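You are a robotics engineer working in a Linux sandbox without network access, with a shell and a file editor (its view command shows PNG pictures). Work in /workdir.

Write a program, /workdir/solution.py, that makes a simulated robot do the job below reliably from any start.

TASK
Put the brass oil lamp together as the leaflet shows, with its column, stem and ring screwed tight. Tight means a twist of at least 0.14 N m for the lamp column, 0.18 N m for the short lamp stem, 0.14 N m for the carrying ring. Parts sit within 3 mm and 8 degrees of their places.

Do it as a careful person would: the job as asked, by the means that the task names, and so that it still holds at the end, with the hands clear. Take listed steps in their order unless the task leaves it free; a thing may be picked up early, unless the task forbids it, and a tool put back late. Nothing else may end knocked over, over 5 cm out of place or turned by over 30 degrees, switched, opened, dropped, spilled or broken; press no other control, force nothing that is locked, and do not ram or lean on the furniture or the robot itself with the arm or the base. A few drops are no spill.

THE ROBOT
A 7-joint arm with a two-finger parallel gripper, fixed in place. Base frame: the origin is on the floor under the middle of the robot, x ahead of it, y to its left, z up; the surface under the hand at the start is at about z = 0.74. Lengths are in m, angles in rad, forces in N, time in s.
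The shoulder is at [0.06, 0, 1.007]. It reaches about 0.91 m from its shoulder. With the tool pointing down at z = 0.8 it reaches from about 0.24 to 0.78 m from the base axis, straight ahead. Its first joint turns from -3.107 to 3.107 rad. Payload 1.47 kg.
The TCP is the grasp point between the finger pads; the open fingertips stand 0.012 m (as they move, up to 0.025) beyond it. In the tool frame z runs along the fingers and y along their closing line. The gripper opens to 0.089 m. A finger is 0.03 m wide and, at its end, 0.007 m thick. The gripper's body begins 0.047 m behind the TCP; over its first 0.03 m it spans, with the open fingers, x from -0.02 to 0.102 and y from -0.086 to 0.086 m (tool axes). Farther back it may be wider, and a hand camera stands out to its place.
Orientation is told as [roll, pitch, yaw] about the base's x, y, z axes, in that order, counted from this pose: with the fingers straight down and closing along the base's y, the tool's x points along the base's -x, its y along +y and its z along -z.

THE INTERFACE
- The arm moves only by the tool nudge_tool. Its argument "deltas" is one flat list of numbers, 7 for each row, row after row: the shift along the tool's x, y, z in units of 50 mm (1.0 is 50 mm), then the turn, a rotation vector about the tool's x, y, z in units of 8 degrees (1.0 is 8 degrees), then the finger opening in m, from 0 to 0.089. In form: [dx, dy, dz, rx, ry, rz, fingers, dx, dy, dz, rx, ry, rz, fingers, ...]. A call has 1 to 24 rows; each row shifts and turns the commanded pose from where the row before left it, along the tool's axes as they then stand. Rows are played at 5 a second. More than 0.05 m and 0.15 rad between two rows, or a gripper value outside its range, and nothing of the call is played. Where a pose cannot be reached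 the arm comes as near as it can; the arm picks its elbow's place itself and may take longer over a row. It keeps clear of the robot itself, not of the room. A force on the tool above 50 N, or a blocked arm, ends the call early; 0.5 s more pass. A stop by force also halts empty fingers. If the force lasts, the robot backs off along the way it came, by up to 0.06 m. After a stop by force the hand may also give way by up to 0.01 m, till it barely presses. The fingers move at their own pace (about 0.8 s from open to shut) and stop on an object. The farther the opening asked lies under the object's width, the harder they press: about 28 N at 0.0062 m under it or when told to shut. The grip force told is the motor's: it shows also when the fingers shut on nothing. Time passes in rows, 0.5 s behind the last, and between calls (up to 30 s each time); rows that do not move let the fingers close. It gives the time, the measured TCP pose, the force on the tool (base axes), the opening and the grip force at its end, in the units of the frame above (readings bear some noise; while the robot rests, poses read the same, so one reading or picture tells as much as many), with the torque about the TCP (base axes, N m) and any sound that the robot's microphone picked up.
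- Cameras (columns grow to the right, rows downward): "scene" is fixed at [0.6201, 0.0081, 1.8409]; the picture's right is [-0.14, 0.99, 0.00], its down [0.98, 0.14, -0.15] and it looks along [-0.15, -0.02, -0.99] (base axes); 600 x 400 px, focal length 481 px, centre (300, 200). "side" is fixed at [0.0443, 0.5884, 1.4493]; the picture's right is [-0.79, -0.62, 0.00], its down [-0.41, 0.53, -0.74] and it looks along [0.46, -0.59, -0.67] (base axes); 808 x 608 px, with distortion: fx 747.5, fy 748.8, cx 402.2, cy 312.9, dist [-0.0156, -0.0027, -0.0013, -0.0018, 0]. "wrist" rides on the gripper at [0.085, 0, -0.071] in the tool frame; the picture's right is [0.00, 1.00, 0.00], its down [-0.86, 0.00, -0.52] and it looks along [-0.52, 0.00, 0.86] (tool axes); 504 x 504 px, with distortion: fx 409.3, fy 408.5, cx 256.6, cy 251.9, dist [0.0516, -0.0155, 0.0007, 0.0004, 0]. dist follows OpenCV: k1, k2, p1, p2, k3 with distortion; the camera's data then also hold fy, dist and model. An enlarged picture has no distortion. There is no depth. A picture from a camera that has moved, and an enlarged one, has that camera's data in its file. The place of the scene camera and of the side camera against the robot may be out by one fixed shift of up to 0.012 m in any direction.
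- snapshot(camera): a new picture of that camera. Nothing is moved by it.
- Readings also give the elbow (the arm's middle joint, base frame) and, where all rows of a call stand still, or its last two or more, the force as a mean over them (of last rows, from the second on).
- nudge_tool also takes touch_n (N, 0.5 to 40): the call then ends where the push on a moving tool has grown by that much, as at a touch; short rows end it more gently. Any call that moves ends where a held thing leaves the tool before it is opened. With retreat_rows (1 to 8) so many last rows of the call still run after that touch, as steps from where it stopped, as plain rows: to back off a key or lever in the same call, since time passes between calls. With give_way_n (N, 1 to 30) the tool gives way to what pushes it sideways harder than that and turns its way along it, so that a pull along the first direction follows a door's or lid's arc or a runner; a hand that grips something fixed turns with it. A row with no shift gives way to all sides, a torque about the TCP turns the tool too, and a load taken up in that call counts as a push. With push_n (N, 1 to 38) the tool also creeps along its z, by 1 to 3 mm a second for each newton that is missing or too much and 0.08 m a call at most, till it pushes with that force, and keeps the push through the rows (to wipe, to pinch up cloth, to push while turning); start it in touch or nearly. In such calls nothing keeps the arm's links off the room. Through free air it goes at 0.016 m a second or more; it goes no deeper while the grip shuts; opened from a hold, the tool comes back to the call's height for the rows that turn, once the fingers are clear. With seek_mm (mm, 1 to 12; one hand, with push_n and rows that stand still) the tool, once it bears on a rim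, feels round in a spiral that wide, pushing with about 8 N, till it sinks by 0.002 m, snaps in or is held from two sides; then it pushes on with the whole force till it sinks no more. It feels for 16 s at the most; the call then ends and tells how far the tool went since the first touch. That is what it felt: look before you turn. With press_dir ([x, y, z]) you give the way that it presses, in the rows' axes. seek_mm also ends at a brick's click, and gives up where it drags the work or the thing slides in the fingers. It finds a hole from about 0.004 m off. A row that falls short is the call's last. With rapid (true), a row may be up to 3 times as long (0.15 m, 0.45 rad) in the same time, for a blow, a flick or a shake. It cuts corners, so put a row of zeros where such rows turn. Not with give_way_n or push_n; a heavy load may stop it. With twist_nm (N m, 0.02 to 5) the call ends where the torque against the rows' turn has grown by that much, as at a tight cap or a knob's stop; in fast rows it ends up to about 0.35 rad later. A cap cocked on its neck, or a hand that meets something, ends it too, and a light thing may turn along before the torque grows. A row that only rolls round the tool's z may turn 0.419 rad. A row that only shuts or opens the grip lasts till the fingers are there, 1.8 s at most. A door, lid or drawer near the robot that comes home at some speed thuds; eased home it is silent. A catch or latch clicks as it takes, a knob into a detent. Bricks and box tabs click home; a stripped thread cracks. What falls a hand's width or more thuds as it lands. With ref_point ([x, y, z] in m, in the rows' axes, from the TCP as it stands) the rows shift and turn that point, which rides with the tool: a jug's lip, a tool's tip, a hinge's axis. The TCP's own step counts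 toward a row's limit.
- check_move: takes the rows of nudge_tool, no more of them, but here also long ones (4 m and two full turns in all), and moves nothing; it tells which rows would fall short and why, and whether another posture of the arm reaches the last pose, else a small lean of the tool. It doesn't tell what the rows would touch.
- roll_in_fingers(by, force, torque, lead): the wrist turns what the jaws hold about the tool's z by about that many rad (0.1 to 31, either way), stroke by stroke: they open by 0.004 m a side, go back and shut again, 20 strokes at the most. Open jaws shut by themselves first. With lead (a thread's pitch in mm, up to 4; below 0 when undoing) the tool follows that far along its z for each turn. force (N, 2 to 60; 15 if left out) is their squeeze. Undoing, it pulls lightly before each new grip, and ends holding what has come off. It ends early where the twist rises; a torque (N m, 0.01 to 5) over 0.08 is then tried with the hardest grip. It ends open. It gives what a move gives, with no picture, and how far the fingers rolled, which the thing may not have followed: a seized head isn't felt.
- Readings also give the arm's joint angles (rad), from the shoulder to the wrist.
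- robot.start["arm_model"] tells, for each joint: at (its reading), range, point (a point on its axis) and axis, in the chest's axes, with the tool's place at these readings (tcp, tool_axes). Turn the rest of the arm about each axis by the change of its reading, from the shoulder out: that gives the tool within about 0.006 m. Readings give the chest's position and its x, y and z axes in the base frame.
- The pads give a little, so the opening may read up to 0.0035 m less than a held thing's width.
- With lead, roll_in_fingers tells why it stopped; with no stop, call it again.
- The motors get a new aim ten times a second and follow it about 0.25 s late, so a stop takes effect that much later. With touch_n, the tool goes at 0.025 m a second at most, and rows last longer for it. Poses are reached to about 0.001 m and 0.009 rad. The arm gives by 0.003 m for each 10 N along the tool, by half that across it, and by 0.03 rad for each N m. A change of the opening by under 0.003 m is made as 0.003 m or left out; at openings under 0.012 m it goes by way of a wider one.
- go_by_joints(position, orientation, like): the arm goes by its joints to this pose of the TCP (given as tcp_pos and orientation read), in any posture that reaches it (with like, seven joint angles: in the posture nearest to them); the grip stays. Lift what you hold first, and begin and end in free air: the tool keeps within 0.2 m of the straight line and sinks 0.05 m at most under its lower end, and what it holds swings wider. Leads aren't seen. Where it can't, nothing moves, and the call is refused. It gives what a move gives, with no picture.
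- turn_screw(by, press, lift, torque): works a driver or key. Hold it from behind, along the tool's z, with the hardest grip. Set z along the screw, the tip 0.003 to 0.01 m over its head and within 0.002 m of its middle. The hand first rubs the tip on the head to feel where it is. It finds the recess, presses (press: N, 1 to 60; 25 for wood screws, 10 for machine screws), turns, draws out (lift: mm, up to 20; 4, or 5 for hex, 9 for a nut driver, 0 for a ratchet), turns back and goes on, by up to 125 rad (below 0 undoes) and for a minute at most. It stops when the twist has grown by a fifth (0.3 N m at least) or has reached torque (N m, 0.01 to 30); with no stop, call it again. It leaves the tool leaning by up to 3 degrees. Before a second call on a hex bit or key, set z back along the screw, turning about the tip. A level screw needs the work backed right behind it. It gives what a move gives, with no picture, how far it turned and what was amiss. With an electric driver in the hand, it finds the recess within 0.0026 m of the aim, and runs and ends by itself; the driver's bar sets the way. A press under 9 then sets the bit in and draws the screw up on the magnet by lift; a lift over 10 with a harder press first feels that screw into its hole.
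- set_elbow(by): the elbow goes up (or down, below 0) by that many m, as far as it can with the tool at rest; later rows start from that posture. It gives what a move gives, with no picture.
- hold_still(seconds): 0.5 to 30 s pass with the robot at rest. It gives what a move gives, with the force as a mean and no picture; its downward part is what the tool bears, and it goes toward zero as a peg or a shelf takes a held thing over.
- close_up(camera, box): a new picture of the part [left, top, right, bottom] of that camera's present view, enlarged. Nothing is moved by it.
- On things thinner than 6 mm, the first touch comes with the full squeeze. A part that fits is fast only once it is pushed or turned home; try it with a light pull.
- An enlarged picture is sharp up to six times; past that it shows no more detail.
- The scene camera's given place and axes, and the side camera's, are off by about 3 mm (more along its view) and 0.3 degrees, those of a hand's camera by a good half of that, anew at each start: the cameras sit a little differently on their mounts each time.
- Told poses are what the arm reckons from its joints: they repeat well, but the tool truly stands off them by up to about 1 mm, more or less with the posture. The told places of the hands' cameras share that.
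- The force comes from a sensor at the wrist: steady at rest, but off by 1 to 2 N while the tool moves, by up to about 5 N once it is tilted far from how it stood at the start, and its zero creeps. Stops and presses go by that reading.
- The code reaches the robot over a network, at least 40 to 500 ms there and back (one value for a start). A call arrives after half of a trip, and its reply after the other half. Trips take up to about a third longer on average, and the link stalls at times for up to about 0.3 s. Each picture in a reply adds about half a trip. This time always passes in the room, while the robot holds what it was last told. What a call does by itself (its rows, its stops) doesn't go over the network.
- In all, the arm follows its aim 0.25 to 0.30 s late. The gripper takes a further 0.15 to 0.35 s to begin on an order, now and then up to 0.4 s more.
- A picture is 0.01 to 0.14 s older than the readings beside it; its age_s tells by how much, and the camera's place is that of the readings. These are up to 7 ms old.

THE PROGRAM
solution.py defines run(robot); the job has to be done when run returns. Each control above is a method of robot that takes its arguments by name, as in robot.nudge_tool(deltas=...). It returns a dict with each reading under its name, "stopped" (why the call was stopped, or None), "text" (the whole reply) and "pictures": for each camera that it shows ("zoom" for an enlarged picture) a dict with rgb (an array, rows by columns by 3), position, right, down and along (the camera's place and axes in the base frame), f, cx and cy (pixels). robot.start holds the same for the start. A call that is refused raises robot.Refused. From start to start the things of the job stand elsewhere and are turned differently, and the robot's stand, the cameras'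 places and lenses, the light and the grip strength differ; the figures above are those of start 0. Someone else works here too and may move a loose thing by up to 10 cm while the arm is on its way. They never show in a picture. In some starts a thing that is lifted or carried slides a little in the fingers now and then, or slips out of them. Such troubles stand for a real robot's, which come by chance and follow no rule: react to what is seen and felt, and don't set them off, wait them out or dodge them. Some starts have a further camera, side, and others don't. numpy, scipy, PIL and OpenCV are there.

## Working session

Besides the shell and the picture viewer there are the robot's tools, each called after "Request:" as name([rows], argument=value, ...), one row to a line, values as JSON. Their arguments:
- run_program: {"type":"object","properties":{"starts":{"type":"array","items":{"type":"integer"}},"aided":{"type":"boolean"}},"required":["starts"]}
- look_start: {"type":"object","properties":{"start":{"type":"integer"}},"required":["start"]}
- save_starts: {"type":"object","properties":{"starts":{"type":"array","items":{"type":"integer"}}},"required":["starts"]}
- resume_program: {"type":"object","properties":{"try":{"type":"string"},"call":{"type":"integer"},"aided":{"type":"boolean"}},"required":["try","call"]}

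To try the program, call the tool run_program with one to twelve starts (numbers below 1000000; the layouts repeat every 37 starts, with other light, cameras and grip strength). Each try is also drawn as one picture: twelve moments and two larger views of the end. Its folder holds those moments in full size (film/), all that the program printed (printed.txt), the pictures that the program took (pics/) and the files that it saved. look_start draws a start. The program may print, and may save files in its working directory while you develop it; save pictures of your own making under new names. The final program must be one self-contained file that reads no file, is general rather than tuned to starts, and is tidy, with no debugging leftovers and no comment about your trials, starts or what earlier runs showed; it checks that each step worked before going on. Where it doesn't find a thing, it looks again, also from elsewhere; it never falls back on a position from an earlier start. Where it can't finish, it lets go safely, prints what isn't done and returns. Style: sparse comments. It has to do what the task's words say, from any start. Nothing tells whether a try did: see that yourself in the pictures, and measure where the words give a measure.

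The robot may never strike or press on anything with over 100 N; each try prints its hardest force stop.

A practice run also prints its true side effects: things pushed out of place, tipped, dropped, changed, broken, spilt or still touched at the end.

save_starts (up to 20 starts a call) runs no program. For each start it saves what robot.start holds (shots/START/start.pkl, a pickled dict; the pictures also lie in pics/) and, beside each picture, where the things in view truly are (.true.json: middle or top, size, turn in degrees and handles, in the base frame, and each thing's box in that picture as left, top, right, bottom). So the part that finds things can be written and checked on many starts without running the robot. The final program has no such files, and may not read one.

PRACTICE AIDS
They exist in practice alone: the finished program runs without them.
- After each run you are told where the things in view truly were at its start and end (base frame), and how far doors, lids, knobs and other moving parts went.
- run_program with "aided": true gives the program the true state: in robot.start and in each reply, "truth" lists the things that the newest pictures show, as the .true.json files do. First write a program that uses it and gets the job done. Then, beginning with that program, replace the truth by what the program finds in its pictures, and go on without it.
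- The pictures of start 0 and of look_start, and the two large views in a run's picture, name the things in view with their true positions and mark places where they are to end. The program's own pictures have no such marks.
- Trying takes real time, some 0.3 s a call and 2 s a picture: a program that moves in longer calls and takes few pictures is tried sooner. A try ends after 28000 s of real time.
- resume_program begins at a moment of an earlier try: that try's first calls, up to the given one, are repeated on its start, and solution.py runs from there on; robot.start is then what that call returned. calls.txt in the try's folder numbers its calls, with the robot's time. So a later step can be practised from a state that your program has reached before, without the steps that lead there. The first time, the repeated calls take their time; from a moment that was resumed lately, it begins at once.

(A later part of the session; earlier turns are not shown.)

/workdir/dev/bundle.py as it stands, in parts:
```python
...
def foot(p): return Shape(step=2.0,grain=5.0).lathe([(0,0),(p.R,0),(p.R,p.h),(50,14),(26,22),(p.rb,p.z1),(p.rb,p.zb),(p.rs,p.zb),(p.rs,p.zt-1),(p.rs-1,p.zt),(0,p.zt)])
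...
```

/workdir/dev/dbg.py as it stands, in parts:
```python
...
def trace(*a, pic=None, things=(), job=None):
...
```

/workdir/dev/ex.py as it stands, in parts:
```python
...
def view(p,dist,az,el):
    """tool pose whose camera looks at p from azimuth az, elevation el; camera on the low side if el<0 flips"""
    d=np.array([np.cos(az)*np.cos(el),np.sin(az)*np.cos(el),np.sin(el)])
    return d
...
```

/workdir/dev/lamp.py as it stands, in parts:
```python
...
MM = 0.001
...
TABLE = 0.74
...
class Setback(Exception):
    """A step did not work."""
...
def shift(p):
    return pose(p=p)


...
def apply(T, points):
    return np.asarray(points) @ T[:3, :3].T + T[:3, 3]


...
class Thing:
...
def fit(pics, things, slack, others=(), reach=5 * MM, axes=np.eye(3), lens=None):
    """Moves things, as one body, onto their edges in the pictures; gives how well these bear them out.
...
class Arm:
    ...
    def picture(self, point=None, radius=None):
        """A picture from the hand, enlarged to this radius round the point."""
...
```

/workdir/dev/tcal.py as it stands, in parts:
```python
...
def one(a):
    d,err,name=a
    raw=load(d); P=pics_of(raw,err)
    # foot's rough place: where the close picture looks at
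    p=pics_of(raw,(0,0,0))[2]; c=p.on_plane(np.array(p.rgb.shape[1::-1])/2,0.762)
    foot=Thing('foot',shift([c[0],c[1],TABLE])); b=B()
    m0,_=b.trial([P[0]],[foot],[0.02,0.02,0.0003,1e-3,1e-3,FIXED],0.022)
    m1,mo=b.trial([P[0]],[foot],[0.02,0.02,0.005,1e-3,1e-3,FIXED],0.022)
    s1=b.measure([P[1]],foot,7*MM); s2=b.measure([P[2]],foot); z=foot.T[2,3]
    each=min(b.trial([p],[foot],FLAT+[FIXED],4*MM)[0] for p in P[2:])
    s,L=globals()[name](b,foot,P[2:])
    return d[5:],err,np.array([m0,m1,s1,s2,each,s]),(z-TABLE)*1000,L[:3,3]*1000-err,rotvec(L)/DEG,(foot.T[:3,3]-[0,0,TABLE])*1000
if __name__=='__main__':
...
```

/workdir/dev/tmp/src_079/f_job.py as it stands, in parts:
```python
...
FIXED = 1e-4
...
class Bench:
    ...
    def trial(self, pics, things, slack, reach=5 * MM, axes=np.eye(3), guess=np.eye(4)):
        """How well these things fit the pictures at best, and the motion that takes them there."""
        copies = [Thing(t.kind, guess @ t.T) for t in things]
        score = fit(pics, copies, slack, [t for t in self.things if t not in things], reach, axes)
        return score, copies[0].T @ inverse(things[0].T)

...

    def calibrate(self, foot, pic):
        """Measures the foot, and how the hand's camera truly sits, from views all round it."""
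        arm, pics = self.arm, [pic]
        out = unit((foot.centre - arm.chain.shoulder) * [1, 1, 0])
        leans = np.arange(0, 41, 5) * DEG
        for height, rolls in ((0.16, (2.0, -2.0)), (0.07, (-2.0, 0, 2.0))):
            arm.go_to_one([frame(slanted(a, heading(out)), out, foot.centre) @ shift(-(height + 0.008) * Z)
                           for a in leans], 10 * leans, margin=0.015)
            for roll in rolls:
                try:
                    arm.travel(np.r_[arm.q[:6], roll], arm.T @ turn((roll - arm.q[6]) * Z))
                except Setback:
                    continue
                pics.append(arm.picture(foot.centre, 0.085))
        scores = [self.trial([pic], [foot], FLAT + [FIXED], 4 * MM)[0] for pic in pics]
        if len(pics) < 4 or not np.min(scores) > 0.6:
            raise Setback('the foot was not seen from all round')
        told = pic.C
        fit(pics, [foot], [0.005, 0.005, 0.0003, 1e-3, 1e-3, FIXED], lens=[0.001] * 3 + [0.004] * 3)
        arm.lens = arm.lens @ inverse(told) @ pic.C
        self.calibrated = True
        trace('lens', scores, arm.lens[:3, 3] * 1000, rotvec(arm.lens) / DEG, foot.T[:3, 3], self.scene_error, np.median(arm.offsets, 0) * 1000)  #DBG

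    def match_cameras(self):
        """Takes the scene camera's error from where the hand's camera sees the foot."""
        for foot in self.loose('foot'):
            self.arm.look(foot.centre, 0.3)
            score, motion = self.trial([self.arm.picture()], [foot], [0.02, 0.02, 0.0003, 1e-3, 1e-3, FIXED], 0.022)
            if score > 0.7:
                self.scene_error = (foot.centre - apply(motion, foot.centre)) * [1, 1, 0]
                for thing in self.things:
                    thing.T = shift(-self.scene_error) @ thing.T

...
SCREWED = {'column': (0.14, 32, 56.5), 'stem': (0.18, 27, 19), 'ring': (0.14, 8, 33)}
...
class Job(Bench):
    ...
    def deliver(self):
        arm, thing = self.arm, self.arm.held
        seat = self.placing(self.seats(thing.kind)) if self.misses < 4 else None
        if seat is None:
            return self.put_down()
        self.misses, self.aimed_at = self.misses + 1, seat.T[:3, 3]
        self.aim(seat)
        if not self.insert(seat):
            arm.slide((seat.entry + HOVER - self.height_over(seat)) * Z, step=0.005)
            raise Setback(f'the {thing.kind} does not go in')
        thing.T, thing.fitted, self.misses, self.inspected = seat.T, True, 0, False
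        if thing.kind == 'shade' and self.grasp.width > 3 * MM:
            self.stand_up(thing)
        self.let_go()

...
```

```bash
cd /workdir && python3 - <<'E'
p='src/f_job.py'; s=open(p).read()
def rep(a,b):
    global s
    assert s.count(a)==1,a
    s=s.replace(a,b)
rep('''    def calibrate(self, foot, pic):
        """Measures the foot, and how the hand's camera truly sits, from views all round it."""
        arm, pics = self.arm, [pic]
''','''    def ground(self, foot, pic):
        """The foot stands on the table; where it seems not to, the hand's camera is off along its view."""
        error = (TABLE - foot.T[2, 3]) / pic.C[2, 2]
        foot.T = shift(error * pic.C[:3, 2]) @ foot.T
        pic.C, self.arm.lens = pic.C @ shift(error * Z), self.arm.lens @ shift(error * Z)
        trace('ground', error * 1000)  #DBG

    def calibrate(self, foot, pic):
        """Measures the foot, and how the hand's camera truly sits, from views all round it."""
        arm, pics = self.arm, [pic]
        self.ground(foot, pic)
''')
rep('''        fit(pics, [foot], [0.005, 0.005, 0.0003, 1e-3, 1e-3, FIXED], lens=[0.001] * 3 + [0.004] * 3)
''','''        score = fit(pics, [foot], [0.005, 0.005, 0.0003, 1e-3, 1e-3, FIXED], self.things, 8 * MM,
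                    lens=[0.0015] * 3 + [0.004] * 3)
        trace('joint', score, np.mean(scores))  #DBG
        if not score > np.mean(scores) - 0.07:
            raise Setback('the views of the foot do not agree')
''')
rep('''            score, motion = self.trial([self.arm.picture()], [foot], [0.02, 0.02, 0.0003, 1e-3, 1e-3, FIXED], 0.022)
            if score > 0.7:
                self.scene_error = (foot.centre - apply(motion, foot.centre)) * [1, 1, 0]
''','''            pic, seen = self.arm.picture(), Thing('foot', foot.T)
            if fit([pic], [seen], [0.02, 0.02, 0.005, 1e-3, 1e-3, FIXED], reach=0.022) > 0.7:
                self.ground(seen, pic)
                self.scene_error = (foot.centre - seen.centre) * [1, 1, 0]
''')
rep('''        thing.T, thing.fitted, self.misses, self.inspected = seat.T, True, 0, False
''','''        self.lamp_moved = thing.kind in SCREWED and np.linalg.norm((thing.T - seat.T)[:2, 3]) > 3 * MM
        thing.T, thing.fitted, self.misses, self.inspected = seat.T, True, 0, False
''')
open(p,'w').write(s)
p='dev/tcal.py'; s=open(p).read()
rep("each=min(","each=np.mean(list(")
rep("for p in P[2:])\n","for p in P[2:]))\n")
rep("return d[5:],err,np.array([m0,m1,s1,s2,each,s])","return d[5:],err,np.array([m0,m1,s1,s2,each,s,mo[2,3]*1000])")
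open(p,'w').write(s)
E
python3 dev/build.py dev/dbg.py; time OMP_NUM_THREADS=1 python3 dev/tcal.py new "[(0,0,0)]" "runs/079_*" "runs/08[012]_*" "runs/07[34]_*" "runs/06[0-3]_*" | cut -c1-170
```

```text
060_start43 (0, 0, 0) [0.94 0.94 0.97 0.96 0.97 0.97 0.1 ] -0.2 [-0.52  1.46 -0.54] [-0.08  0.1  -0.08] [478.45 -41.11   0.43]
060_start45 (0, 0, 0) [0.94 0.94 0.95 0.97 0.97 0.97 0.54] 0.1 [-2.16 -0.89 -1.13] [-0.12  0.16 -0.26] [ 517.26 -216.37    0.97]
060_start53 (0, 0, 0) [0.95 0.95 0.95 0.97 0.52 0.51 1.68] 1.0 [ 0.22 -1.49  0.92] [0.19 0.05 0.02] [ 394.95 -156.65    0.08]
060_start55 (0, 0, 0) [0.95 0.94 0.94 0.96 0.97 0.97 2.97] 2.8 [-0.54 -0.34  2.39] [-0.08 -0.15  0.42] [534.92 161.08   0.32]
060_start77 (0, 0, 0) [0.96 0.96 0.97 0.98 0.97 0.97 0.06] -0.3 [-1.59 -0.67 -0.67] [ 0.15  0.16 -0.17] [538.72 274.13   0.27]
060_start85 (0, 0, 0) [0.91 0.91 0.95 0.96 0.96 0.96 1.5 ] 0.6 [-1.07  0.   -0.22] [-0.07  0.15 -0.17] [ 400.63 -218.53    0.52]
061_start20 (0, 0, 0) [ 0.61  0.93  0.94  0.94  0.96  0.96 -4.79] -4.4 [-0.88 -0.18 -5.33] [ 0.12 -0.08  0.14] [539.67 397.26  -0.03]
061_start21 (0, 0, 0) [ 0.93  0.93  0.93  0.95  0.97  0.97 -1.19] -1.1 [-1.21  0.37 -1.  ] [ 0.07 -0.12 -0.01] [577.16 407.45  -0.36]
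061_start22 (0, 0, 0) [0.93 0.93 0.91 0.95 0.96 0.96 1.01] 0.0 [-1.1  -0.44  0.71] [-0.09  0.07 -0.11] [ 356.34 -157.75   -0.87]
061_start23 (0, 0, 0) [0.9  0.9  0.95 0.96 0.5  0.5  1.53] 0.8 [-1.11  0.45 -0.14] [ 0.03 -0.01 -0.13] [536.61 170.29   0.89]
061_start24 (0, 0, 0) [0.89 0.9  0.91 0.94 0.49 0.49 0.59] -0.2 [-1.09 -0.23 -0.46] [ 0.09 -0.1   0.14] [553.64 305.01   0.31]
061_start25 (0, 0, 0) [0.91 0.92 0.94 0.96 0.96 0.96 2.21] 1.4 [-0.41  0.57  0.85] [ 0.09  0.3  -0.55] [517.45 243.84   0.35]
062_start20 (0, 0, 0) [ 0.62  0.94  0.95  0.96  0.97  0.97 -4.84] -5.1 [-1.03 -0.55 -5.53] [ 0.   -0.08  0.18] [539.7  397.24   0.12]
062_start22 (0, 0, 0) [0.9  0.9  0.89 0.95 0.95 0.95 1.09] 0.0 [-1.54 -0.52  0.62] [-0.1   0.15 -0.08] [ 356.33 -157.64   -0.77]
062_start44 (0, 0, 0) [ 0.91  0.91  0.91  0.96  0.96  0.96 -0.69] -1.3 [-0.6   1.27 -1.7 ] [ 0.08  0.03 -0.21] [507.77 101.25   0.22]
062_start48 (0, 0, 0) [0.94 0.93 0.92 0.95 0.5  0.49 2.32] 1.3 [-0.91  0.43  1.11] [ 0.19 -0.14  0.26] [ 399.92 -220.85   -0.07]
062_start59 (0, 0, 0) [ 0.94  0.94  0.94  0.97  0.97  0.97 -0.99] -1.3 [ 0.47  1.24 -1.3 ] [ 0.02 -0.14  0.03] [ 357.54 -156.84   -0.14]
063_start57 (0, 0, 0) [ 0.95  0.94  0.94  0.95  0.97  0.97 -1.18] -1.6 [ 0.66 -0.55 -2.02] [-0.11 -0.04 -0.02] [539.35 396.41   0.27]
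063_start58 (0, 0, 0) [ 0.91  0.91  0.92  0.95  0.95  0.95 -1.06] -1.4 [-1.49  1.33 -1.19] [ 0.14  0.05 -0.05] [577.01 408.21  -0.41]
063_start60 (0, 0, 0) [ 0.92  0.92  0.94  0.97  0.97  0.97 -0.51] -0.9 [ 0.17 -0.92 -1.15] [ 0.03 -0.02  0.  ] [535.47 168.8    0.01]
063_start61 (0, 0, 0) [ 0.92  0.92  0.91  0.94  0.96  0.96 -0.89] -1.5 [ 0.52 -0.   -0.64] [0.07 0.33 0.05] [554.51 304.36  -0.9 ]
063_start62 (0, 0, 0) [0.71 0.89 0.95 0.96 0.96 0.96 5.01] 4.3 [-0.34 -1.08  4.7 ] [ 0.1   0.01 -0.17] [514.83 243.96  -0.13]
063_start74 (0, 0, 0) [0.92 0.92 0.86 0.96 0.95 0.92 1.48] 0.3 [-0.27  1.57  0.33] [ 0.04 -0.21  0.36] [472.66 -72.64  -0.06]
063_start75 (0, 0, 0) [ 0.91  0.91  0.92  0.94  0.96  0.96 -0.67] -1.3 [ 0.26  0.04 -1.8 ] [-0.26  0.1   0.04] [ 474.27 -225.14    0.48]
063_start76 (0, 0, 0) [0.93 0.93 0.92 0.94 0.95 0.95 2.13] 1.1 [0.22 0.13 0.27] [ 0.    0.28 -0.23] [ 527.53 -218.49    0.78]
063_start78 (0, 0, 0) [ 0.95  0.95  0.94  0.96  0.5   0.5  -1.39] -1.5 [ 1.07 -0.67 -1.64] [ 0.06  0.25 -0.15] [613.24 255.97  -0.04]
063_start79 (0, 0, 0) [0.93 0.93 0.94 0.95 0.97 0.97 1.24] 0.8 [-1.22 -0.59  0.02] [-0.02  0.05 -0.2 ] [637.24 379.18   0.81]
063_start83 (0, 0, 0) [0.92 0.93 0.95 0.94 0.96 0.96 0.92] 0.4 [-0.88  0.89 -0.02] [-0.07 -0.09  0.22] [563.76  95.71   0.31]
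063_start86 (0, 0, 0) [0.9  0.9  0.93 0.95 0.95 0.95 1.03] 0.5 [ 0.06  0.12 -0.25] [-0.02 -0.14  0.07] [558.43 -26.05   0.47]
073_start112 (0, 0, 0) [0.9  0.9  0.9  0.93 0.96 0.96 2.24] 1.7 [0.81 0.01 0.75] [0.06 0.09 0.35] [ 474.29 -224.68    0.87]
073_start116 (0, 0, 0) [0.93 0.93 0.91 0.93 0.95 0.95 3.51] 3.1 [-2.25 -0.02  3.67] [-0.05  0.26 -0.35] [636.22 377.91  -0.35]
073_start123 (0, 0, 0) [0.94 0.94 0.93 0.96 0.96 0.96 0.  ] -0.5 [ 0.32 -1.34 -0.77] [-0.09  0.04  0.01] [558.1  -27.68   0.12]
073_start86 (0, 0, 0) [0.9  0.9  0.93 0.96 0.95 0.95 0.85] 0.5 [ 0.09  0.17 -0.45] [-0.01 -0.15  0.07] [558.37 -25.98   0.64]
073_start96 (0, 0, 0) [ 0.95  0.94  0.96  0.98  0.97  0.97 -2.78] -3.2 [ 1.36 -0.37 -4.11] [-0.21  0.1  -0.1 ] [ 355.73 -157.89    0.49]
073_start97 (0, 0, 0) [ 0.94  0.94  0.92  0.98  0.97  0.97 -1.75] -2.4 [ 2.02 -0.01 -3.07] [-0.12 -0.11  0.11] [535.37 167.4    0.61]
074_start26 (0, 0, 0) [ 0.93  0.92  0.97  0.96  0.97  0.97 -2.62] -2.9 [ 0.16 -1.72 -3.55] [0.27 0.02 0.22] [467.11 339.23   0.36]
074_start27 (0, 0, 0) [0.92 0.92 0.91 0.95 0.96 0.96 0.3 ] -0.4 [-0.8  -0.53 -1.03] [-0.1   0.1  -0.02] [530.46 232.39   0.2 ]
074_start28 (0, 0, 0) [0.93 0.93 0.94 0.98 0.96 0.96 2.59] 1.9 [-0.98 -0.49  1.42] [0.01 0.37 0.16] [515.15 210.08   0.36]
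074_start29 (0, 0, 0) [0.92 0.92 0.95 0.96 0.96 0.96 0.5 ] -0.2 [-0.78 -0.12 -0.49] [-0.06  0.15 -0.09] [498.79 204.13   0.26]
074_start30 (0, 0, 0) [ 0.94  0.95  0.92  0.95  0.97  0.97 -2.4 ] -2.5 [-0.64 -0.21 -2.6 ] [ 0.19 -0.06 -0.1 ] [629.44 282.62  -0.14]
079_start31 (0, 0, 0) [ 0.93  0.93  0.95  0.95  0.97  0.97 -4.52] -4.7 [ 1.24  0.98 -5.12] [-0.04 -0.09  0.14] [513.27 467.33   0.37]
079_start32 (0, 0, 0) [ 0.91  0.91  0.94  0.96  0.96  0.96 -0.42] -0.9 [-0.87 -0.55 -1.35] [ 0.06 -0.07 -0.06] [498.38   7.64   0.15]
079_start33 (0, 0, 0) [0.9  0.9  0.91 0.94 0.95 0.95 1.97] 0.8 [-0.71 -1.19  0.28] [-0.14 -0.1   0.05] [634.45 290.06   0.24]
079_start34 (0, 0, 0) [0.93 0.93 0.92 0.95 0.96 0.96 0.9 ] 0.8 [ 0.65 -0.69  0.16] [-0.02  0.03  0.35] [580.83 372.54   0.42]
079_start35 (0, 0, 0) [0.9  0.9  0.94 0.95 0.95 0.95 2.43] 1.4 [ 0.85 -0.16  1.77] [-0.02  0.04 -0.07] [575.52 249.26  -0.62]
079_start36 (0, 0, 0) [ 0.89  0.89  0.86  0.94  0.95  0.94 -2.06] -2.7 [ 0.54 -0.51 -3.12] [ 0.02  0.04 -0.24] [548.4   11.77  -0.1 ]
080_start371 (0, 0, 0) [0.93 0.93 0.94 0.95 0.96 0.96 3.36] 2.3 [ 0.38 -0.3   1.94] [ 0.01 -0.14  0.13] [ 473.53 -226.41    0.32]
080_start373 (0, 0, 0) [0.97 0.96 0.95 0.97 0.97 0.97 2.63] 1.9 [-0.54  0.22  1.29] [ 0.06 -0.2   0.29] [541.14 274.44   0.31]
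080_start375 (0, 0, 0) [0.91 0.91 0.93 0.94 0.95 0.95 0.42] -0.4 [ 0.48 -0.06 -1.93] [ 0.16 -0.09  0.19] [637.39 380.15   0.95]
080_start378 (0, 0, 0) [0.93 0.93 0.93 0.95 0.96 0.96 2.18] 1.6 [1.09 1.49 1.6 ] [-0.06 -0.26  0.23] [ 517.86 -216.14   -0.03]
080_start382 (0, 0, 0) [ 0.93  0.93  0.96  0.96  0.96  0.96 -1.17] -1.4 [ 0.24  0.76 -1.67] [-0.16 -0.13  0.  ] [558.78 -25.83   0.21]
080_start387 (0, 0, 0) [0.9  0.9  0.9  0.96 0.95 0.95 2.53] 1.5 [ 0.22 -0.18  1.23] [ 0.01  0.   -0.17] [ 470.92 -276.6     0.29]
080_start392 (0, 0, 0) [0.91 0.91 0.9  0.95 0.95 0.95 3.62] 2.3 [-0.53 -2.05  1.8 ] [-0.19  0.22 -0.14] [ 356.44 -158.81    0.23]
080_start393 (0, 0, 0) [0.91 0.91 0.88 0.95 0.95 0.95 3.67] 2.9 [-0.94  0.64  2.2 ] [ 0.11  0.05 -0.07] [535.13 168.51   0.21]
080_start399 (0, 0, 0) [ 0.94  0.94  0.95  0.98  0.97  0.97 -1.44] -1.9 [-0.27 -0.39 -2.04] [ 0.07 -0.02 -0.09] [500.15 203.81   0.01]
080_start400 (0, 0, 0) [0.87 0.88 0.88 0.93 0.94 0.94 2.44] 1.9 [-0.59 -0.86  1.33] [-0.03  0.04 -0.17] [629.21 283.02   0.17]
081_start370 (0, 0, 0) [0.94 0.94 0.92 0.97 0.96 0.96 2.53] 1.9 [-0.04 -0.52  2.62] [0.06 0.02 0.2 ] [471.41 -72.32  -0.56]
081_start372 (0, 0, 0) [ 0.92  0.92  0.94  0.95  0.97  0.97 -2.61] -2.3 [-0.56  0.46 -3.1 ] [-0.05 -0.3   0.15] [ 527.93 -216.6     0.3 ]
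081_start374 (0, 0, 0) [ 0.95  0.95  0.95  0.97  0.97  0.97 -1.52] -2.0 [ 0.32  0.32 -2.84] [ 0.06 -0.02  0.05] [613.35 256.64   0.69]
081_start376 (0, 0, 0) [ 0.94  0.94  0.94  0.95  0.97  0.97 -0.17] -0.9 [ 1.27 -1.01 -1.5 ] [-0.15  0.    0.34] [477.77 -39.73   0.24]
081_start377 (0, 0, 0) [0.93 0.93 0.95 0.98 0.97 0.97 0.39] -0.3 [ 0.75  1.01 -0.44] [0.1  0.02 0.13] [507.27 100.74   0.09]
081_start379 (0, 0, 0) [0.93 0.94 0.93 0.95 0.95 0.95 3.69] 3.2 [1.   0.93 2.83] [ 0.17 -0.03 -0.24] [563.12  94.68   0.16]
081_start380 (0, 0, 0) [ 0.94  0.94  0.95  0.98  0.98  0.98 -0.34] -0.7 [ 0.73 -0.5  -1.09] [ 0.09 -0.32  0.18] [396.34 -38.62   0.13]
081_start381 (0, 0, 0) [0.91 0.91 0.89 0.96 0.97 0.97 1.53] 1.0 [-0.26  0.12 -0.01] [0.03 0.17 0.02] [ 402.38 -221.39    0.67]
081_start383 (0, 0, 0) [ 0.93  0.93  0.91  0.96  0.96  0.96 -3.45] -4.1 [ 0.86  0.09 -4.38] [-0.26 -0.16 -0.07] [ 521.55 -230.56    0.22]
081_start384 (0, 0, 0) [0.91 0.91 0.91 0.95 0.95 0.95 0.47] -0.5 [ 0.25 -1.01 -0.9 ] [-0.08 -0.06 -0.18] [ 325.58 -233.59    0.08]
081_start385 (0, 0, 0) [ 0.95  0.95  0.96  0.98  0.97  0.97 -0.02] -0.5 [ 0.8  -0.33 -1.14] [-0.07 -0.03  0.31] [ 448.07 -254.52    0.55]
082_start386 (0, 0, 0) [ 0.92  0.93  0.95  0.96  0.97  0.96 -1.36] -1.9 [ 0.87  0.11 -2.92] [ 0.11  0.29 -0.15] [ 392.86 -154.27    0.67]
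082_start388 (0, 0, 0) [0.95 0.95 0.93 0.98 0.97 0.97 0.09] -0.4 [-0.98  0.42 -1.06] [-0.01  0.08 -0.21] [533.99 160.81   0.64]
082_start389 (0, 0, 0) [0.41 0.95 0.95 0.97 0.97 0.97 7.62] 6.9 [ 1.35 -0.08  6.53] [-0.21 -0.19  0.21] [455.55 -12.96   0.34]
082_start390 (0, 0, 0) [0.92 0.92 0.93 0.95 0.97 0.97 3.78] 3.7 [ 0.15 -0.21  3.34] [ 0.06  0.05 -0.23] [541.12 396.75   0.26]
082_start391 (0, 0, 0) [ 0.93  0.92  0.93  0.95  0.97  0.97 -2.83] -3.1 [-0.37  1.05 -2.49] [ 0.01  0.04 -0.4 ] [577.87 407.7   -0.66]
082_start394 (0, 0, 0) [0.92 0.92 0.92 0.94 0.95 0.95 1.29] 0.6 [ 1.18 -1.27  0.16] [0.06 0.06 0.18] [553.59 306.46   0.5 ]
082_start395 (0, 0, 0) [0.83 0.95 0.95 0.97 0.97 0.97 4.94] 4.2 [-0.58  0.28  4.1 ] [-0.08  0.05 -0.06] [516.66 245.19   0.27]
082_start396 (0, 0, 0) [ 0.91  0.91  0.92  0.96  0.97  0.97 -1.47] -1.8 [-0.3   0.26 -2.03] [0.24 0.1  0.19] [465.72 338.64   0.08]
082_start397 (0, 0, 0) [ 0.95  0.95  0.94  0.96  0.97  0.97 -1.87] -2.2 [ 0.07  0.03 -1.44] [-0.03  0.15 -0.34] [529.87 233.07  -0.53]
082_start398 (0, 0, 0) [ 0.93  0.93  0.94  0.98  0.97  0.97 -1.5 ] -1.5 [-1.93 -0.21 -1.46] [0.03 0.12 0.02] [516.57 207.7   -0.03]
real	0m17.648s
user	0m31.060s
sys	0m1.243s
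```

Request:
run_program(starts=[389,379,401,402,403,404,405,406,407,408,409,410])

```text
start 389: the program ran to its end; ended at 766 s after 516 calls; force stops 0; side effects: none; picture: runs/086_start389/film.png
truly, at the start (base frame, m): lamp foot middle [0.455, -0.011, 0.762], turned 71.0 degrees; four-beaked oil font middle [0.411, 0.188, 0.758], turned -90.0 degrees; wick holder middle [0.384, 0.328, 0.758], turned 6.0 degrees; wick holder middle [0.615, 0.045, 0.758], turned -47.0 degrees; wick holder middle [0.608, 0.18, 0.758], turned -138.0 degrees; wick holder middle [0.455, 0.325, 0.758], turned 55.0 degrees; font lid middle [0.596, 0.426, 0.75], turned 122.0 degrees; lamp shade middle [0.285, -0.19, 0.793], turned -84.0 degrees; lamp shade middle [0.295, -0.279, 0.793], turned -84.0 degrees; lamp column middle [0.609, -0.065, 0.756], turned 153.0 degrees; short lamp stem middle [0.441, -0.387, 0.754], turned 20.0 degrees; carrying ring middle [0.462, -0.282, 0.748], turned 80.0 degrees; shade block middle [0.29, -0.235, 0.751], turned -84.0 degrees
truly, at the end (base frame, m): lamp foot middle [0.455, -0.011, 0.762], turned 71.0 degrees; four-beaked oil font middle [0.455, -0.011, 0.85], turned -97.0 degrees; wick holder middle [0.516, 0.037, 0.875], turned -71.0 degrees; wick holder middle [0.407, 0.05, 0.875], turned -53.0 degrees; wick holder middle [0.394, -0.06, 0.875], turned 153.0 degrees; wick holder middle [0.504, -0.073, 0.875], turned 2.0 degrees; font lid middle [0.455, -0.011, 0.876], turned 71.0 degrees; lamp shade middle [0.463, 0.054, 0.9], turned -7.0 degrees; lamp shade middle [0.447, -0.078, 0.9], turned 173.0 degrees; lamp column middle [0.455, -0.011, 0.835], turned 116.0 degrees; short lamp stem middle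 [0.455, -0.011, 0.917], turned 50.0 degrees; carrying ring middle [0.455, -0.011, 0.969], turned 178.0 degrees; shade block middle [0.29, -0.234, 0.751], turned -84.0 degrees; peg board middle [0.538, -0.346, 0.751], turned -81.0 degrees
The column is tight at 0.23 N m.
Setback: the lid slipped out of the fingers.
The stem is tight at 0.32 N m.
The ring is tight at 0.36 N m.

start 379: the program ran to its end; ended at 765 s after 518 calls; force stops 0; side effects: none; picture: runs/086_start379/film.png
truly, at the start (base frame, m): lamp foot middle [0.564, 0.095, 0.762], turned 174.0 degrees; four-beaked oil font middle [0.355, 0.329, 0.758], turned 89.0 degrees; wick holder middle [0.548, 0.266, 0.758], turned -176.0 degrees; wick holder middle [0.497, 0.419, 0.758], turned 157.0 degrees; wick holder middle [0.606, 0.247, 0.758], turned 131.0 degrees; wick holder middle [0.651, 0.498, 0.758], turned -146.0 degrees; font lid middle [0.38, 0.554, 0.75], turned -55.0 degrees; lamp shade middle [0.439, -0.065, 0.793], turned -98.0 degrees; lamp shade middle [0.426, -0.154, 0.793], turned -98.0 degrees; lamp column middle [0.668, -0.31, 0.76], turned -114.0 degrees; short lamp stem middle [0.663, -0.02, 0.753], turned -115.0 degrees; carrying ring middle [0.322, -0.242, 0.748], turned -72.0 degrees; wick block middle [0.59, 0.38, 0.749], turned -90.0 degrees; leaflet middle [0.83, 0.156, 0.873], turned -89.0 degrees; shade block middle [0.433, -0.109, 0.751], turned -98.0 degrees
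truly, at the end (base frame, m): lamp foot middle [0.565, 0.095, 0.762], turned 174.0 degrees; four-beaked oil font middle [0.565, 0.094, 0.85], turned 127.0 degrees; wick holder middle [0.576, 0.172, 0.875], turned 170.0 degrees; wick holder middle [0.554, 0.017, 0.875], turned 124.0 degrees; wick holder middle [0.643, 0.084, 0.875], turned 137.0 degrees; wick holder middle [0.488, 0.105, 0.875], turned -120.0 degrees; font lid middle [0.565, 0.095, 0.876], turned -106.0 degrees; lamp shade middle [0.605, 0.041, 0.9], turned -143.0 degrees; lamp shade middle [0.525, 0.147, 0.9], turned 37.0 degrees; lamp column middle [0.565, 0.095, 0.835], turned -59.0 degrees; short lamp stem middle [0.565, 0.095, 0.917], turned -104.0 degrees; carrying ring middle [0.565, 0.095, 0.969], turned 5.0 degrees; shade block middle [0.433, -0.109, 0.751], turned -98.0 degrees; peg board middle [0.653, -0.182, 0.751], turned -84.0 degrees
The column is tight at 0.23 N m.
The stem is tight at 0.34 N m.
The ring is tight at 0.32 N m.

start 401: the program ran to its end; ended at 815 s after 546 calls; force stops 0; side effects: none; picture: runs/086_start401/film.png
truly, at the start (base frame, m): lamp foot middle [0.514, 0.467, 0.762], turned -51.0 degrees; four-beaked oil font middle [0.282, 0.506, 0.758], turned -44.0 degrees; wick holder middle [0.521, 0.702, 0.758], turned -158.0 degrees; wick holder middle [0.437, 0.547, 0.758], turned -28.0 degrees; wick holder middle [0.421, 0.591, 0.758], turned 51.0 degrees; wick holder middle [0.13, 0.43, 0.758], turned -43.0 degrees; font lid middle [0.135, 0.604, 0.75], turned 70.0 degrees; lamp shade middle [0.479, 0.127, 0.793], turned -46.0 degrees; lamp shade middle [0.542, 0.062, 0.793], turned -46.0 degrees; lamp column middle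 [0.638, 0.228, 0.755], turned -89.0 degrees; short lamp stem middle [0.601, 0.086, 0.753], turned 151.0 degrees; carrying ring middle [0.437, 0.237, 0.748], turned -102.0 degrees; wick block middle [0.325, 0.651, 0.749], turned -45.0 degrees
truly, at the end (base frame, m): lamp foot middle [0.47, 0.392, 0.762], turned -52.0 degrees; four-beaked oil font middle [0.47, 0.392, 0.85], turned -98.0 degrees; wick holder middle [0.518, 0.33, 0.875], turned 65.0 degrees; wick holder middle [0.533, 0.44, 0.875], turned -26.0 degrees; wick holder middle [0.423, 0.455, 0.875], turned 52.0 degrees; wick holder middle [0.408, 0.345, 0.875], turned -81.0 degrees; font lid middle [0.47, 0.393, 0.876], turned 31.0 degrees; lamp shade middle [0.462, 0.327, 0.9], turned -8.0 degrees; lamp shade middle [0.479, 0.458, 0.9], turned 173.0 degrees; lamp column middle [0.47, 0.392, 0.835], turned -30.0 degrees; short lamp stem middle [0.47, 0.392, 0.917], turned 154.0 degrees; carrying ring middle [0.47, 0.392, 0.969], turned -156.0 degrees; shade block middle [0.51, 0.094, 0.751], turned -46.0 degrees; peg board middle [0.723, 0.247, 0.751], turned -38.0 degrees
The column is tight at 0.24 N m.
The stem is tight at 0.31 N m.
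The ring is tight at 0.33 N m.

start 402: the program ran to its end; ended at 740 s after 499 calls; force stops 0; side effects: none; picture: runs/086_start402/film.png
truly, at the start (base frame, m): lamp foot middle [0.498, 0.007, 0.762], turned 99.0 degrees; four-beaked oil font middle [0.299, 0.208, 0.758], turned -109.0 degrees; wick holder middle [0.453, 0.277, 0.758], turned 54.0 degrees; wick holder middle [0.623, 0.287, 0.758], turned 8.0 degrees; wick holder middle [0.437, 0.317, 0.758], turned -115.0 degrees; wick holder middle [0.537, 0.162, 0.758], turned 33.0 degrees; font lid middle [0.33, 0.43, 0.75], turned -142.0 degrees; lamp shade middle [0.387, -0.17, 0.793], turned -67.0 degrees; lamp shade middle [0.421, -0.253, 0.793], turned -67.0 degrees; lamp column middle [0.632, -0.25, 0.756], turned 21.0 degrees; short lamp stem middle [0.295, -0.103, 0.753], turned -112.0 degrees; carrying ring middle [0.603, -0.309, 0.748], turned 4.0 degrees; shade block middle [0.404, -0.212, 0.751], turned -67.0 degrees; peg board middle [0.51, -0.25, 0.751], turned -90.0 degrees; leaflet middle [0.771, 0.168, 0.873], turned -93.0 degrees
truly, at the end (base frame, m): lamp foot middle [0.499, 0.007, 0.762], turned 99.0 degrees; four-beaked oil font middle [0.499, 0.006, 0.85], turned -96.0 degrees; wick holder middle [0.56, 0.055, 0.875], turned 20.0 degrees; wick holder middle [0.45, 0.066, 0.875], turned -10.0 degrees; wick holder middle [0.438, -0.043, 0.875], turned -152.0 degrees; wick holder middle [0.548, -0.055, 0.875], turned -3.0 degrees; font lid middle [0.499, 0.007, 0.876], turned 149.0 degrees; lamp shade middle [0.492, -0.059, 0.9], turned -6.0 degrees; lamp shade middle [0.506, 0.072, 0.9], turned 174.0 degrees; lamp column middle [0.499,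 0.007, 0.835], turned -85.0 degrees; short lamp stem middle [0.499, 0.007, 0.917], turned -97.0 degrees; carrying ring middle [0.499, 0.007, 0.969], turned -36.0 degrees; shade block middle [0.404, -0.211, 0.751], turned -67.0 degrees; peg board middle [0.51, -0.25, 0.751], turned -90.0 degrees
The column is tight at 0.24 N m.
The stem is tight at 0.29 N m.
The ring is tight at 0.37 N m.

start 403: the program ran to its end; ended at 914 s after 547 calls; force stops 0; side effects: none; picture: runs/086_start403/film.png
truly, at the start (base frame, m): lamp foot middle [0.635, 0.289, 0.762], turned 139.0 degrees; four-beaked oil font middle [0.131, 0.446, 0.758], turned 10.0 degrees; wick holder middle [0.48, 0.54, 0.758], turned -154.0 degrees; wick holder middle [0.391, 0.28, 0.758], turned 130.0 degrees; wick holder middle [0.399, 0.384, 0.758], turned -143.0 degrees; wick holder middle [0.428, 0.255, 0.758], turned -175.0 degrees; font lid middle [0.2, 0.626, 0.75], turned 115.0 degrees; lamp shade middle [0.664, 0.082, 0.793], turned -64.0 degrees; lamp shade middle [0.704, 0.001, 0.793], turned -64.0 degrees; lamp column middle [0.857, 0.153, 0.756], turned 29.0 degrees; short lamp stem middle [0.799, 0.21, 0.753], turned 29.0 degrees; carrying ring middle [0.492, 0.045, 0.748], turned -156.0 degrees; wick block middle [0.361, 0.544, 0.749], turned -45.0 degrees; leaflet middle [0.771, 0.518, 0.873], turned -45.0 degrees
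truly, at the end (base frame, m): lamp foot middle [0.566, 0.293, 0.762], turned 138.0 degrees; four-beaked oil font middle [0.565, 0.293, 0.85], turned -23.0 degrees; wick holder middle [0.638, 0.322, 0.875], turned -175.0 degrees; wick holder middle [0.535, 0.365, 0.875], turned 127.0 degrees; wick holder middle [0.595, 0.22, 0.875], turned -165.0 degrees; wick holder middle [0.493, 0.263, 0.875], turned -156.0 degrees; font lid middle [0.565, 0.293, 0.876], turned 61.0 degrees; lamp shade middle [0.626, 0.268, 0.9], turned -113.0 degrees; lamp shade middle [0.504, 0.318, 0.9], turned -113.0 degrees; lamp column middle [0.566, 0.293, 0.835], turned -97.0 degrees; short lamp stem middle [0.566, 0.293, 0.917], turned -140.0 degrees; carrying ring middle [0.566, 0.293, 0.969], turned 177.0 degrees; shade block middle [0.684, 0.041, 0.751], turned -63.0 degrees; peg board middle [0.75, 0.113, 0.751], turned -45.0 degrees
The column is tight at 0.24 N m.
The stem is tight at 0.29 N m.
The ring is tight at 0.36 N m.

start 404: the program ran to its end; ended at 943 s after 537 calls; force stops 0; side effects: none; picture: runs/086_start404/film.png
truly, at the start (base frame, m): lamp foot middle [0.581, 0.374, 0.762], turned -132.0 degrees; four-beaked oil font middle [0.279, 0.408, 0.758], turned -112.0 degrees; wick holder middle [0.462, 0.615, 0.758], turned 140.0 degrees; wick holder middle [0.286, 0.683, 0.758], turned 45.0 degrees; wick holder middle [0.494, 0.513, 0.758], turned 94.0 degrees; wick holder middle [0.407, 0.357, 0.758], turned 175.0 degrees; font lid middle [0.171, 0.56, 0.75], turned 60.0 degrees; lamp shade middle [0.525, 0.038, 0.793], turned -44.0 degrees; lamp shade middle [0.59, -0.024, 0.793], turned -44.0 degrees; lamp column middle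 [0.446, 0.276, 0.756], turned -70.0 degrees; short lamp stem middle [0.732, -0.001, 0.753], turned -142.0 degrees; carrying ring middle [0.827, 0.151, 0.748], turned 90.0 degrees; wick block middle [0.361, 0.545, 0.749], turned -45.0 degrees
truly, at the end (base frame, m): lamp foot middle [0.519, 0.185, 0.762], turned -132.0 degrees; four-beaked oil font middle [0.519, 0.186, 0.85], turned -66.0 degrees; wick holder middle [0.592, 0.159, 0.875], turned -167.0 degrees; wick holder middle [0.491, 0.113, 0.875], turned -21.0 degrees; wick holder middle [0.547, 0.259, 0.875], turned 68.0 degrees; wick holder middle [0.447, 0.213, 0.875], turned 169.0 degrees; font lid middle [0.52, 0.185, 0.876], turned -5.0 degrees; lamp shade middle [0.493, 0.246, 0.9], turned 24.0 degrees; lamp shade middle [0.547, 0.126, 0.9], turned -156.0 degrees; lamp column middle [0.519, 0.185, 0.835], turned 115.0 degrees; short lamp stem middle [0.519, 0.185, 0.917], turned -156.0 degrees; carrying ring middle [0.519, 0.185, 0.969], turned 29.0 degrees; shade block middle [0.557, 0.007, 0.751], turned -44.0 degrees; peg board middle [0.71, 0.087, 0.751], turned -36.0 degrees
The column is tight at 0.24 N m.
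The stem is tight at 0.31 N m.
Setback: the fingers missed the ring.
The ring is tight at 0.36 N m.

start 405: the program ran to its end; ended at 863 s after 526 calls; force stops 0; side effects: none; picture: runs/086_start405/film.png
truly, at the start (base frame, m): lamp foot middle [0.575, 0.248, 0.762], turned 129.0 degrees; four-beaked oil font middle [0.28, 0.338, 0.758], turned 6.0 degrees; wick holder middle [0.448, 0.609, 0.758], turned -83.0 degrees; wick holder middle [0.411, 0.289, 0.758], turned -74.0 degrees; wick holder middle [0.422, 0.404, 0.758], turned 59.0 degrees; wick holder middle [0.141, 0.401, 0.758], turned 62.0 degrees; font lid middle [0.226, 0.576, 0.75], turned 40.0 degrees; lamp shade middle [0.648, 0.052, 0.793], turned -50.0 degrees; lamp shade middle [0.706, -0.017, 0.793], turned -50.0 degrees; lamp column middle [0.8, 0.192, 0.756], turned 16.0 degrees; short lamp stem middle [0.684, 0.324, 0.754], turned 18.0 degrees; carrying ring middle [0.512, 0.155, 0.748], turned 164.0 degrees; wick block middle [0.396, 0.509, 0.749], turned -45.0 degrees; shade block middle [0.677, 0.018, 0.751], turned -50.0 degrees
truly, at the end (base frame, m): lamp foot middle [0.575, 0.248, 0.762], turned 129.0 degrees; four-beaked oil font middle [0.574, 0.248, 0.85], turned 55.0 degrees; wick holder middle [0.651, 0.261, 0.875], turned -8.0 degrees; wick holder middle [0.56, 0.325, 0.875], turned -79.0 degrees; wick holder middle [0.588, 0.171, 0.875], turned 35.0 degrees; wick holder middle [0.497, 0.234, 0.875], turned -24.0 degrees; font lid middle [0.574, 0.248, 0.876], turned -11.0 degrees; lamp shade middle [0.612, 0.301, 0.9], turned -35.0 degrees; lamp shade middle [0.536, 0.193, 0.9], turned -35.0 degrees; lamp column middle [0.575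, 0.248, 0.835], turned -65.0 degrees; short lamp stem middle [0.575, 0.248, 0.917], turned -70.0 degrees; carrying ring middle [0.575, 0.248, 0.969], turned 34.0 degrees; shade block middle [0.677, 0.018, 0.751], turned -50.0 degrees
The column is tight at 0.24 N m.
The stem is tight at 0.28 N m.
The ring is tight at 0.35 N m.

start 406: the program ran to its end; ended at 792 s after 543 calls; force stops 0; side effects: none; picture: runs/086_start406/film.png
truly, at the start (base frame, m): lamp foot middle [0.549, 0.011, 0.762], turned -171.0 degrees; four-beaked oil font middle [0.399, 0.256, 0.758], turned 175.0 degrees; wick holder middle [0.489, 0.374, 0.758], turned -47.0 degrees; wick holder middle [0.522, 0.441, 0.758], turned 76.0 degrees; wick holder middle [0.514, 0.302, 0.758], turned 50.0 degrees; wick holder middle [0.662, 0.386, 0.758], turned 20.0 degrees; font lid middle [0.413, 0.457, 0.75], turned 5.0 degrees; lamp shade middle [0.31, -0.081, 0.793], turned -74.0 degrees; lamp shade middle [0.334, -0.168, 0.793], turned -74.0 degrees; lamp column middle [0.599, -0.405, 0.756], turned -43.0 degrees; short lamp stem middle [0.311, -0.006, 0.753], turned -107.0 degrees; carrying ring middle [0.703, -0.024, 0.748], turned -130.0 degrees; wick block middle [0.59, 0.38, 0.749], turned -90.0 degrees
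truly, at the end (base frame, m): lamp foot middle [0.549, 0.011, 0.762], turned -171.0 degrees; four-beaked oil font middle [0.549, 0.011, 0.85], turned 77.0 degrees; wick holder middle [0.615, 0.053, 0.875], turned -90.0 degrees; wick holder middle [0.508, 0.077, 0.875], turned 33.0 degrees; wick holder middle [0.591, -0.054, 0.875], turned 8.0 degrees; wick holder middle [0.484, -0.03, 0.875], turned -4.0 degrees; font lid middle [0.548, 0.011, 0.876], turned -63.0 degrees; lamp shade middle [0.564, 0.076, 0.9], turned -13.0 degrees; lamp shade middle [0.535, -0.053, 0.9], turned 167.0 degrees; lamp column middle [0.549, 0.011, 0.835], turned -32.0 degrees; short lamp stem middle [0.549, 0.011, 0.917], turned -140.0 degrees; carrying ring middle [0.549, 0.011, 0.969], turned 178.0 degrees; shade block middle [0.322, -0.125, 0.751], turned -74.0 degrees; peg board middle [0.54, -0.242, 0.751], turned -93.0 degrees
The column is tight at 0.22 N m.
The stem is tight at 0.29 N m.
The ring is tight at 0.37 N m.

start 407: the program ran to its end; ended at 733 s after 502 calls; force stops 0; side effects: none; picture: runs/086_start407/film.png
truly, at the start (base frame, m): lamp foot middle [0.471, -0.073, 0.762], turned -82.0 degrees; four-beaked oil font middle [0.404, 0.13, 0.758], turned 153.0 degrees; wick holder middle [0.425, 0.27, 0.758], turned -57.0 degrees; wick holder middle [0.636, -0.009, 0.758], turned 161.0 degrees; wick holder middle [0.62, 0.044, 0.758], turned 42.0 degrees; wick holder middle [0.595, -0.015, 0.758], turned -99.0 degrees; font lid middle [0.452, 0.348, 0.75], turned -162.0 degrees; lamp shade middle [0.455, -0.234, 0.793], turned -62.0 degrees; lamp shade middle [0.497, -0.313, 0.793], turned -62.0 degrees; lamp column middle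 [0.629, -0.176, 0.755], turned 49.0 degrees; short lamp stem middle [0.588, -0.454, 0.754], turned -133.0 degrees; carrying ring middle [0.342, -0.364, 0.748], turned 68.0 degrees; wick block middle [0.59, 0.23, 0.749], turned -90.0 degrees
truly, at the end (base frame, m): lamp foot middle [0.471, -0.072, 0.762], turned -82.0 degrees; four-beaked oil font middle [0.471, -0.072, 0.85], turned 67.0 degrees; wick holder middle [0.442, 0.0, 0.875], turned -91.0 degrees; wick holder middle [0.399, -0.102, 0.875], turned 112.0 degrees; wick holder middle [0.5, -0.145, 0.875], turned -11.0 degrees; wick holder middle [0.544, -0.044, 0.875], turned -89.0 degrees; font lid middle [0.471, -0.073, 0.876], turned 150.0 degrees; lamp shade middle [0.497, -0.012, 0.9], turned -23.0 degrees; lamp shade middle [0.445, -0.133, 0.9], turned 157.0 degrees; lamp column middle [0.471, -0.072, 0.835], turned -76.0 degrees; short lamp stem middle [0.471, -0.072, 0.917], turned -120.0 degrees; carrying ring middle [0.471, -0.072, 0.969], turned 162.0 degrees; shade block middle [0.476, -0.273, 0.751], turned -62.0 degrees
The column is tight at 0.24 N m.
Setback: the font has shifted in the fingers.
The stem is tight at 0.30 N m.
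Setback: the ring has shifted in the fingers.
The ring is tight at 0.37 N m.
Setback: the shade has shifted in the fingers.

start 408: the program ran to its end; ended at 850 s after 562 calls; force stops 0; side effects: none; picture: runs/086_start408/film.png
truly, at the start (base frame, m): lamp foot middle [0.474, -0.226, 0.762], turned -145.0 degrees; four-beaked oil font middle [0.306, -0.029, 0.758], turned 178.0 degrees; wick holder middle [0.587, -0.083, 0.758], turned 164.0 degrees; wick holder middle [0.464, -0.07, 0.758], turned -159.0 degrees; wick holder middle [0.438, 0.337, 0.758], turned 20.0 degrees; wick holder middle [0.742, 0.181, 0.758], turned -61.0 degrees; font lid middle [0.378, 0.122, 0.75], turned -19.0 degrees; lamp shade middle [0.276, -0.304, 0.793], turned -76.0 degrees; lamp shade middle [0.297, -0.391, 0.793], turned -76.0 degrees; lamp column middle [0.496, -0.393, 0.757], turned -137.0 degrees; short lamp stem middle [0.553, -0.571, 0.765], turned 96.0 degrees; carrying ring middle [0.589, -0.402, 0.755], turned 76.0 degrees; leaflet middle [0.733, -0.111, 0.873], turned -90.0 degrees; shade block middle [0.286, -0.347, 0.751], turned -76.0 degrees; wick block middle [0.54, 0.13, 0.749], turned -90.0 degrees
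truly, at the end (base frame, m): lamp foot middle [0.471, -0.225, 0.762], turned -146.0 degrees; four-beaked oil font middle [0.471, -0.225, 0.85], turned -113.0 degrees; wick holder middle [0.501, -0.297, 0.875], turned -168.0 degrees; wick holder middle [0.398, -0.254, 0.875], turned 168.0 degrees; wick holder middle [0.543, -0.196, 0.875], turned 8.0 degrees; wick holder middle [0.442, -0.153, 0.875], turned -74.0 degrees; font lid middle [0.471, -0.226, 0.876], turned -68.0 degrees; lamp shade middle [0.496, -0.164, 0.9], turned -23.0 degrees; lamp shade middle [0.445, -0.286, 0.9], turned 157.0 degrees; lamp column middle [0.471, -0.225, 0.835], turned -76.0 degrees; short lamp stem middle [0.471, -0.225, 0.917], turned -104.0 degrees; carrying ring middle [0.471, -0.225, 0.969], turned -42.0 degrees; shade block middle [0.286, -0.347, 0.751], turned -76.0 degrees; peg board middle [0.542, -0.475, 0.751], turned -92.0 degrees
The column is tight at 0.23 N m.
The stem is tight at 0.30 N m.
The ring is tight at 0.35 N m.

start 409: the program ran to its end; ended at 731 s after 523 calls; force stops 0; side effects: none; picture: runs/086_start409/film.png
truly, at the start (base frame, m): lamp foot middle [0.528, -0.218, 0.762], turned 170.0 degrees; four-beaked oil font middle [0.435, -0.006, 0.758], turned -17.0 degrees; wick holder middle [0.475, 0.21, 0.758], turned 90.0 degrees; wick holder middle [0.691, -0.019, 0.758], turned 145.0 degrees; wick holder middle [0.492, 0.126, 0.758], turned 173.0 degrees; wick holder middle [0.374, -0.186, 0.758], turned 1.0 degrees; font lid middle [0.544, 0.323, 0.75], turned -71.0 degrees; lamp shade middle [0.325, -0.294, 0.793], turned -54.0 degrees; lamp shade middle [0.378, -0.367, 0.793], turned -54.0 degrees;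 lamp column middle [0.707, -0.223, 0.755], turned 132.0 degrees; short lamp stem middle [0.38, -0.26, 0.754], turned 58.0 degrees; carrying ring middle [0.694, -0.167, 0.748], turned -165.0 degrees; wick block middle [0.59, 0.13, 0.749], turned -90.0 degrees
truly, at the end (base frame, m): lamp foot middle [0.528, -0.218, 0.762], turned 170.0 degrees; four-beaked oil font middle [0.529, -0.218, 0.85], turned -172.0 degrees; wick holder middle [0.481, -0.28, 0.875], turned 57.0 degrees; wick holder middle [0.59, -0.265, 0.875], turned 151.0 degrees; wick holder middle [0.576, -0.156, 0.875], turned 140.0 degrees; wick holder middle [0.467, -0.17, 0.875], turned -11.0 degrees; font lid middle [0.529, -0.218, 0.876], turned -144.0 degrees; lamp shade middle [0.595, -0.21, 0.9], turned -82.0 degrees; lamp shade middle [0.463, -0.227, 0.9], turned 98.0 degrees; lamp column middle [0.528, -0.218, 0.835], turned -120.0 degrees; short lamp stem middle [0.528, -0.218, 0.917], turned 52.0 degrees; carrying ring middle [0.528, -0.218, 0.969], turned 155.0 degrees; shade block middle [0.351, -0.33, 0.751], turned -54.0 degrees; peg board middle [0.56, -0.45, 0.751], turned -90.0 degrees
The column is tight at 0.24 N m.
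Setback: the lid is not where it was.
The stem is tight at 0.30 N m.
Setback: the ring has shifted in the fingers.
The ring is tight at 0.35 N m.

start 410: the program ran to its end; ended at 1123 s after 648 calls; force stops 0; side effects: none; picture: runs/086_start410/film.png
truly, at the start (base frame, m): lamp foot middle [0.54, 0.274, 0.762], turned 141.0 degrees; four-beaked oil font middle [0.33, 0.39, 0.758], turned -51.0 degrees; wick holder middle [0.597, 0.426, 0.758], turned 101.0 degrees; wick holder middle [0.313, 0.544, 0.758], turned 104.0 degrees; wick holder middle [0.436, 0.582, 0.747], turned -46.0 degrees; wick holder middle [0.643, 0.569, 0.758], turned -129.0 degrees; font lid middle [0.191, 0.69, 0.75], turned 148.0 degrees; lamp shade middle [0.654, 0.121, 0.793], turned -46.0 degrees; lamp shade middle [0.717, 0.056, 0.793], turned -46.0 degrees; lamp column middle [0.756, 0.244, 0.757], turned -91.0 degrees; short lamp stem middle [0.674, 0.382, 0.754], turned 90.0 degrees; carrying ring middle [0.836, 0.279, 0.75], turned 42.0 degrees; shade block middle [0.686, 0.089, 0.751], turned -46.0 degrees; peg board middle [0.791, 0.26, 0.751], turned -59.0 degrees
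truly, at the end (base frame, m): lamp foot middle [0.541, 0.273, 0.762], turned 140.0 degrees; four-beaked oil font middle [0.54, 0.273, 0.85], turned -143.0 degrees; wick holder middle [0.464, 0.284, 0.875], turned 121.0 degrees; wick holder middle [0.552, 0.35, 0.875], turned 65.0 degrees; wick holder middle [0.529, 0.196, 0.875], turned -158.0 degrees; wick holder middle [0.618, 0.261, 0.875], turned 134.0 degrees; font lid middle [0.541, 0.273, 0.876], turned 89.0 degrees; lamp shade middle [0.593, 0.312, 0.9], turned 127.0 degrees; lamp shade middle [0.487, 0.233, 0.9], turned -53.0 degrees; lamp column middle [0.541, 0.273, 0.835], turned -11.0 degrees; short lamp stem middle [0.541, 0.273, 0.917], turned 65.0 degrees; carrying ring middle [0.541, 0.273, 0.969], turned 32.0 degrees; shade block middle [0.685, 0.089, 0.751], turned -46.0 degrees
Setback: the stem slipped out of the fingers.
The column is tight at 0.24 N m.
Setback: the lid is not where it was.
The stem is tight at 0.31 N m.
Setback: the ring slipped out of the fingers.
The ring is tight at 0.36 N m.
```

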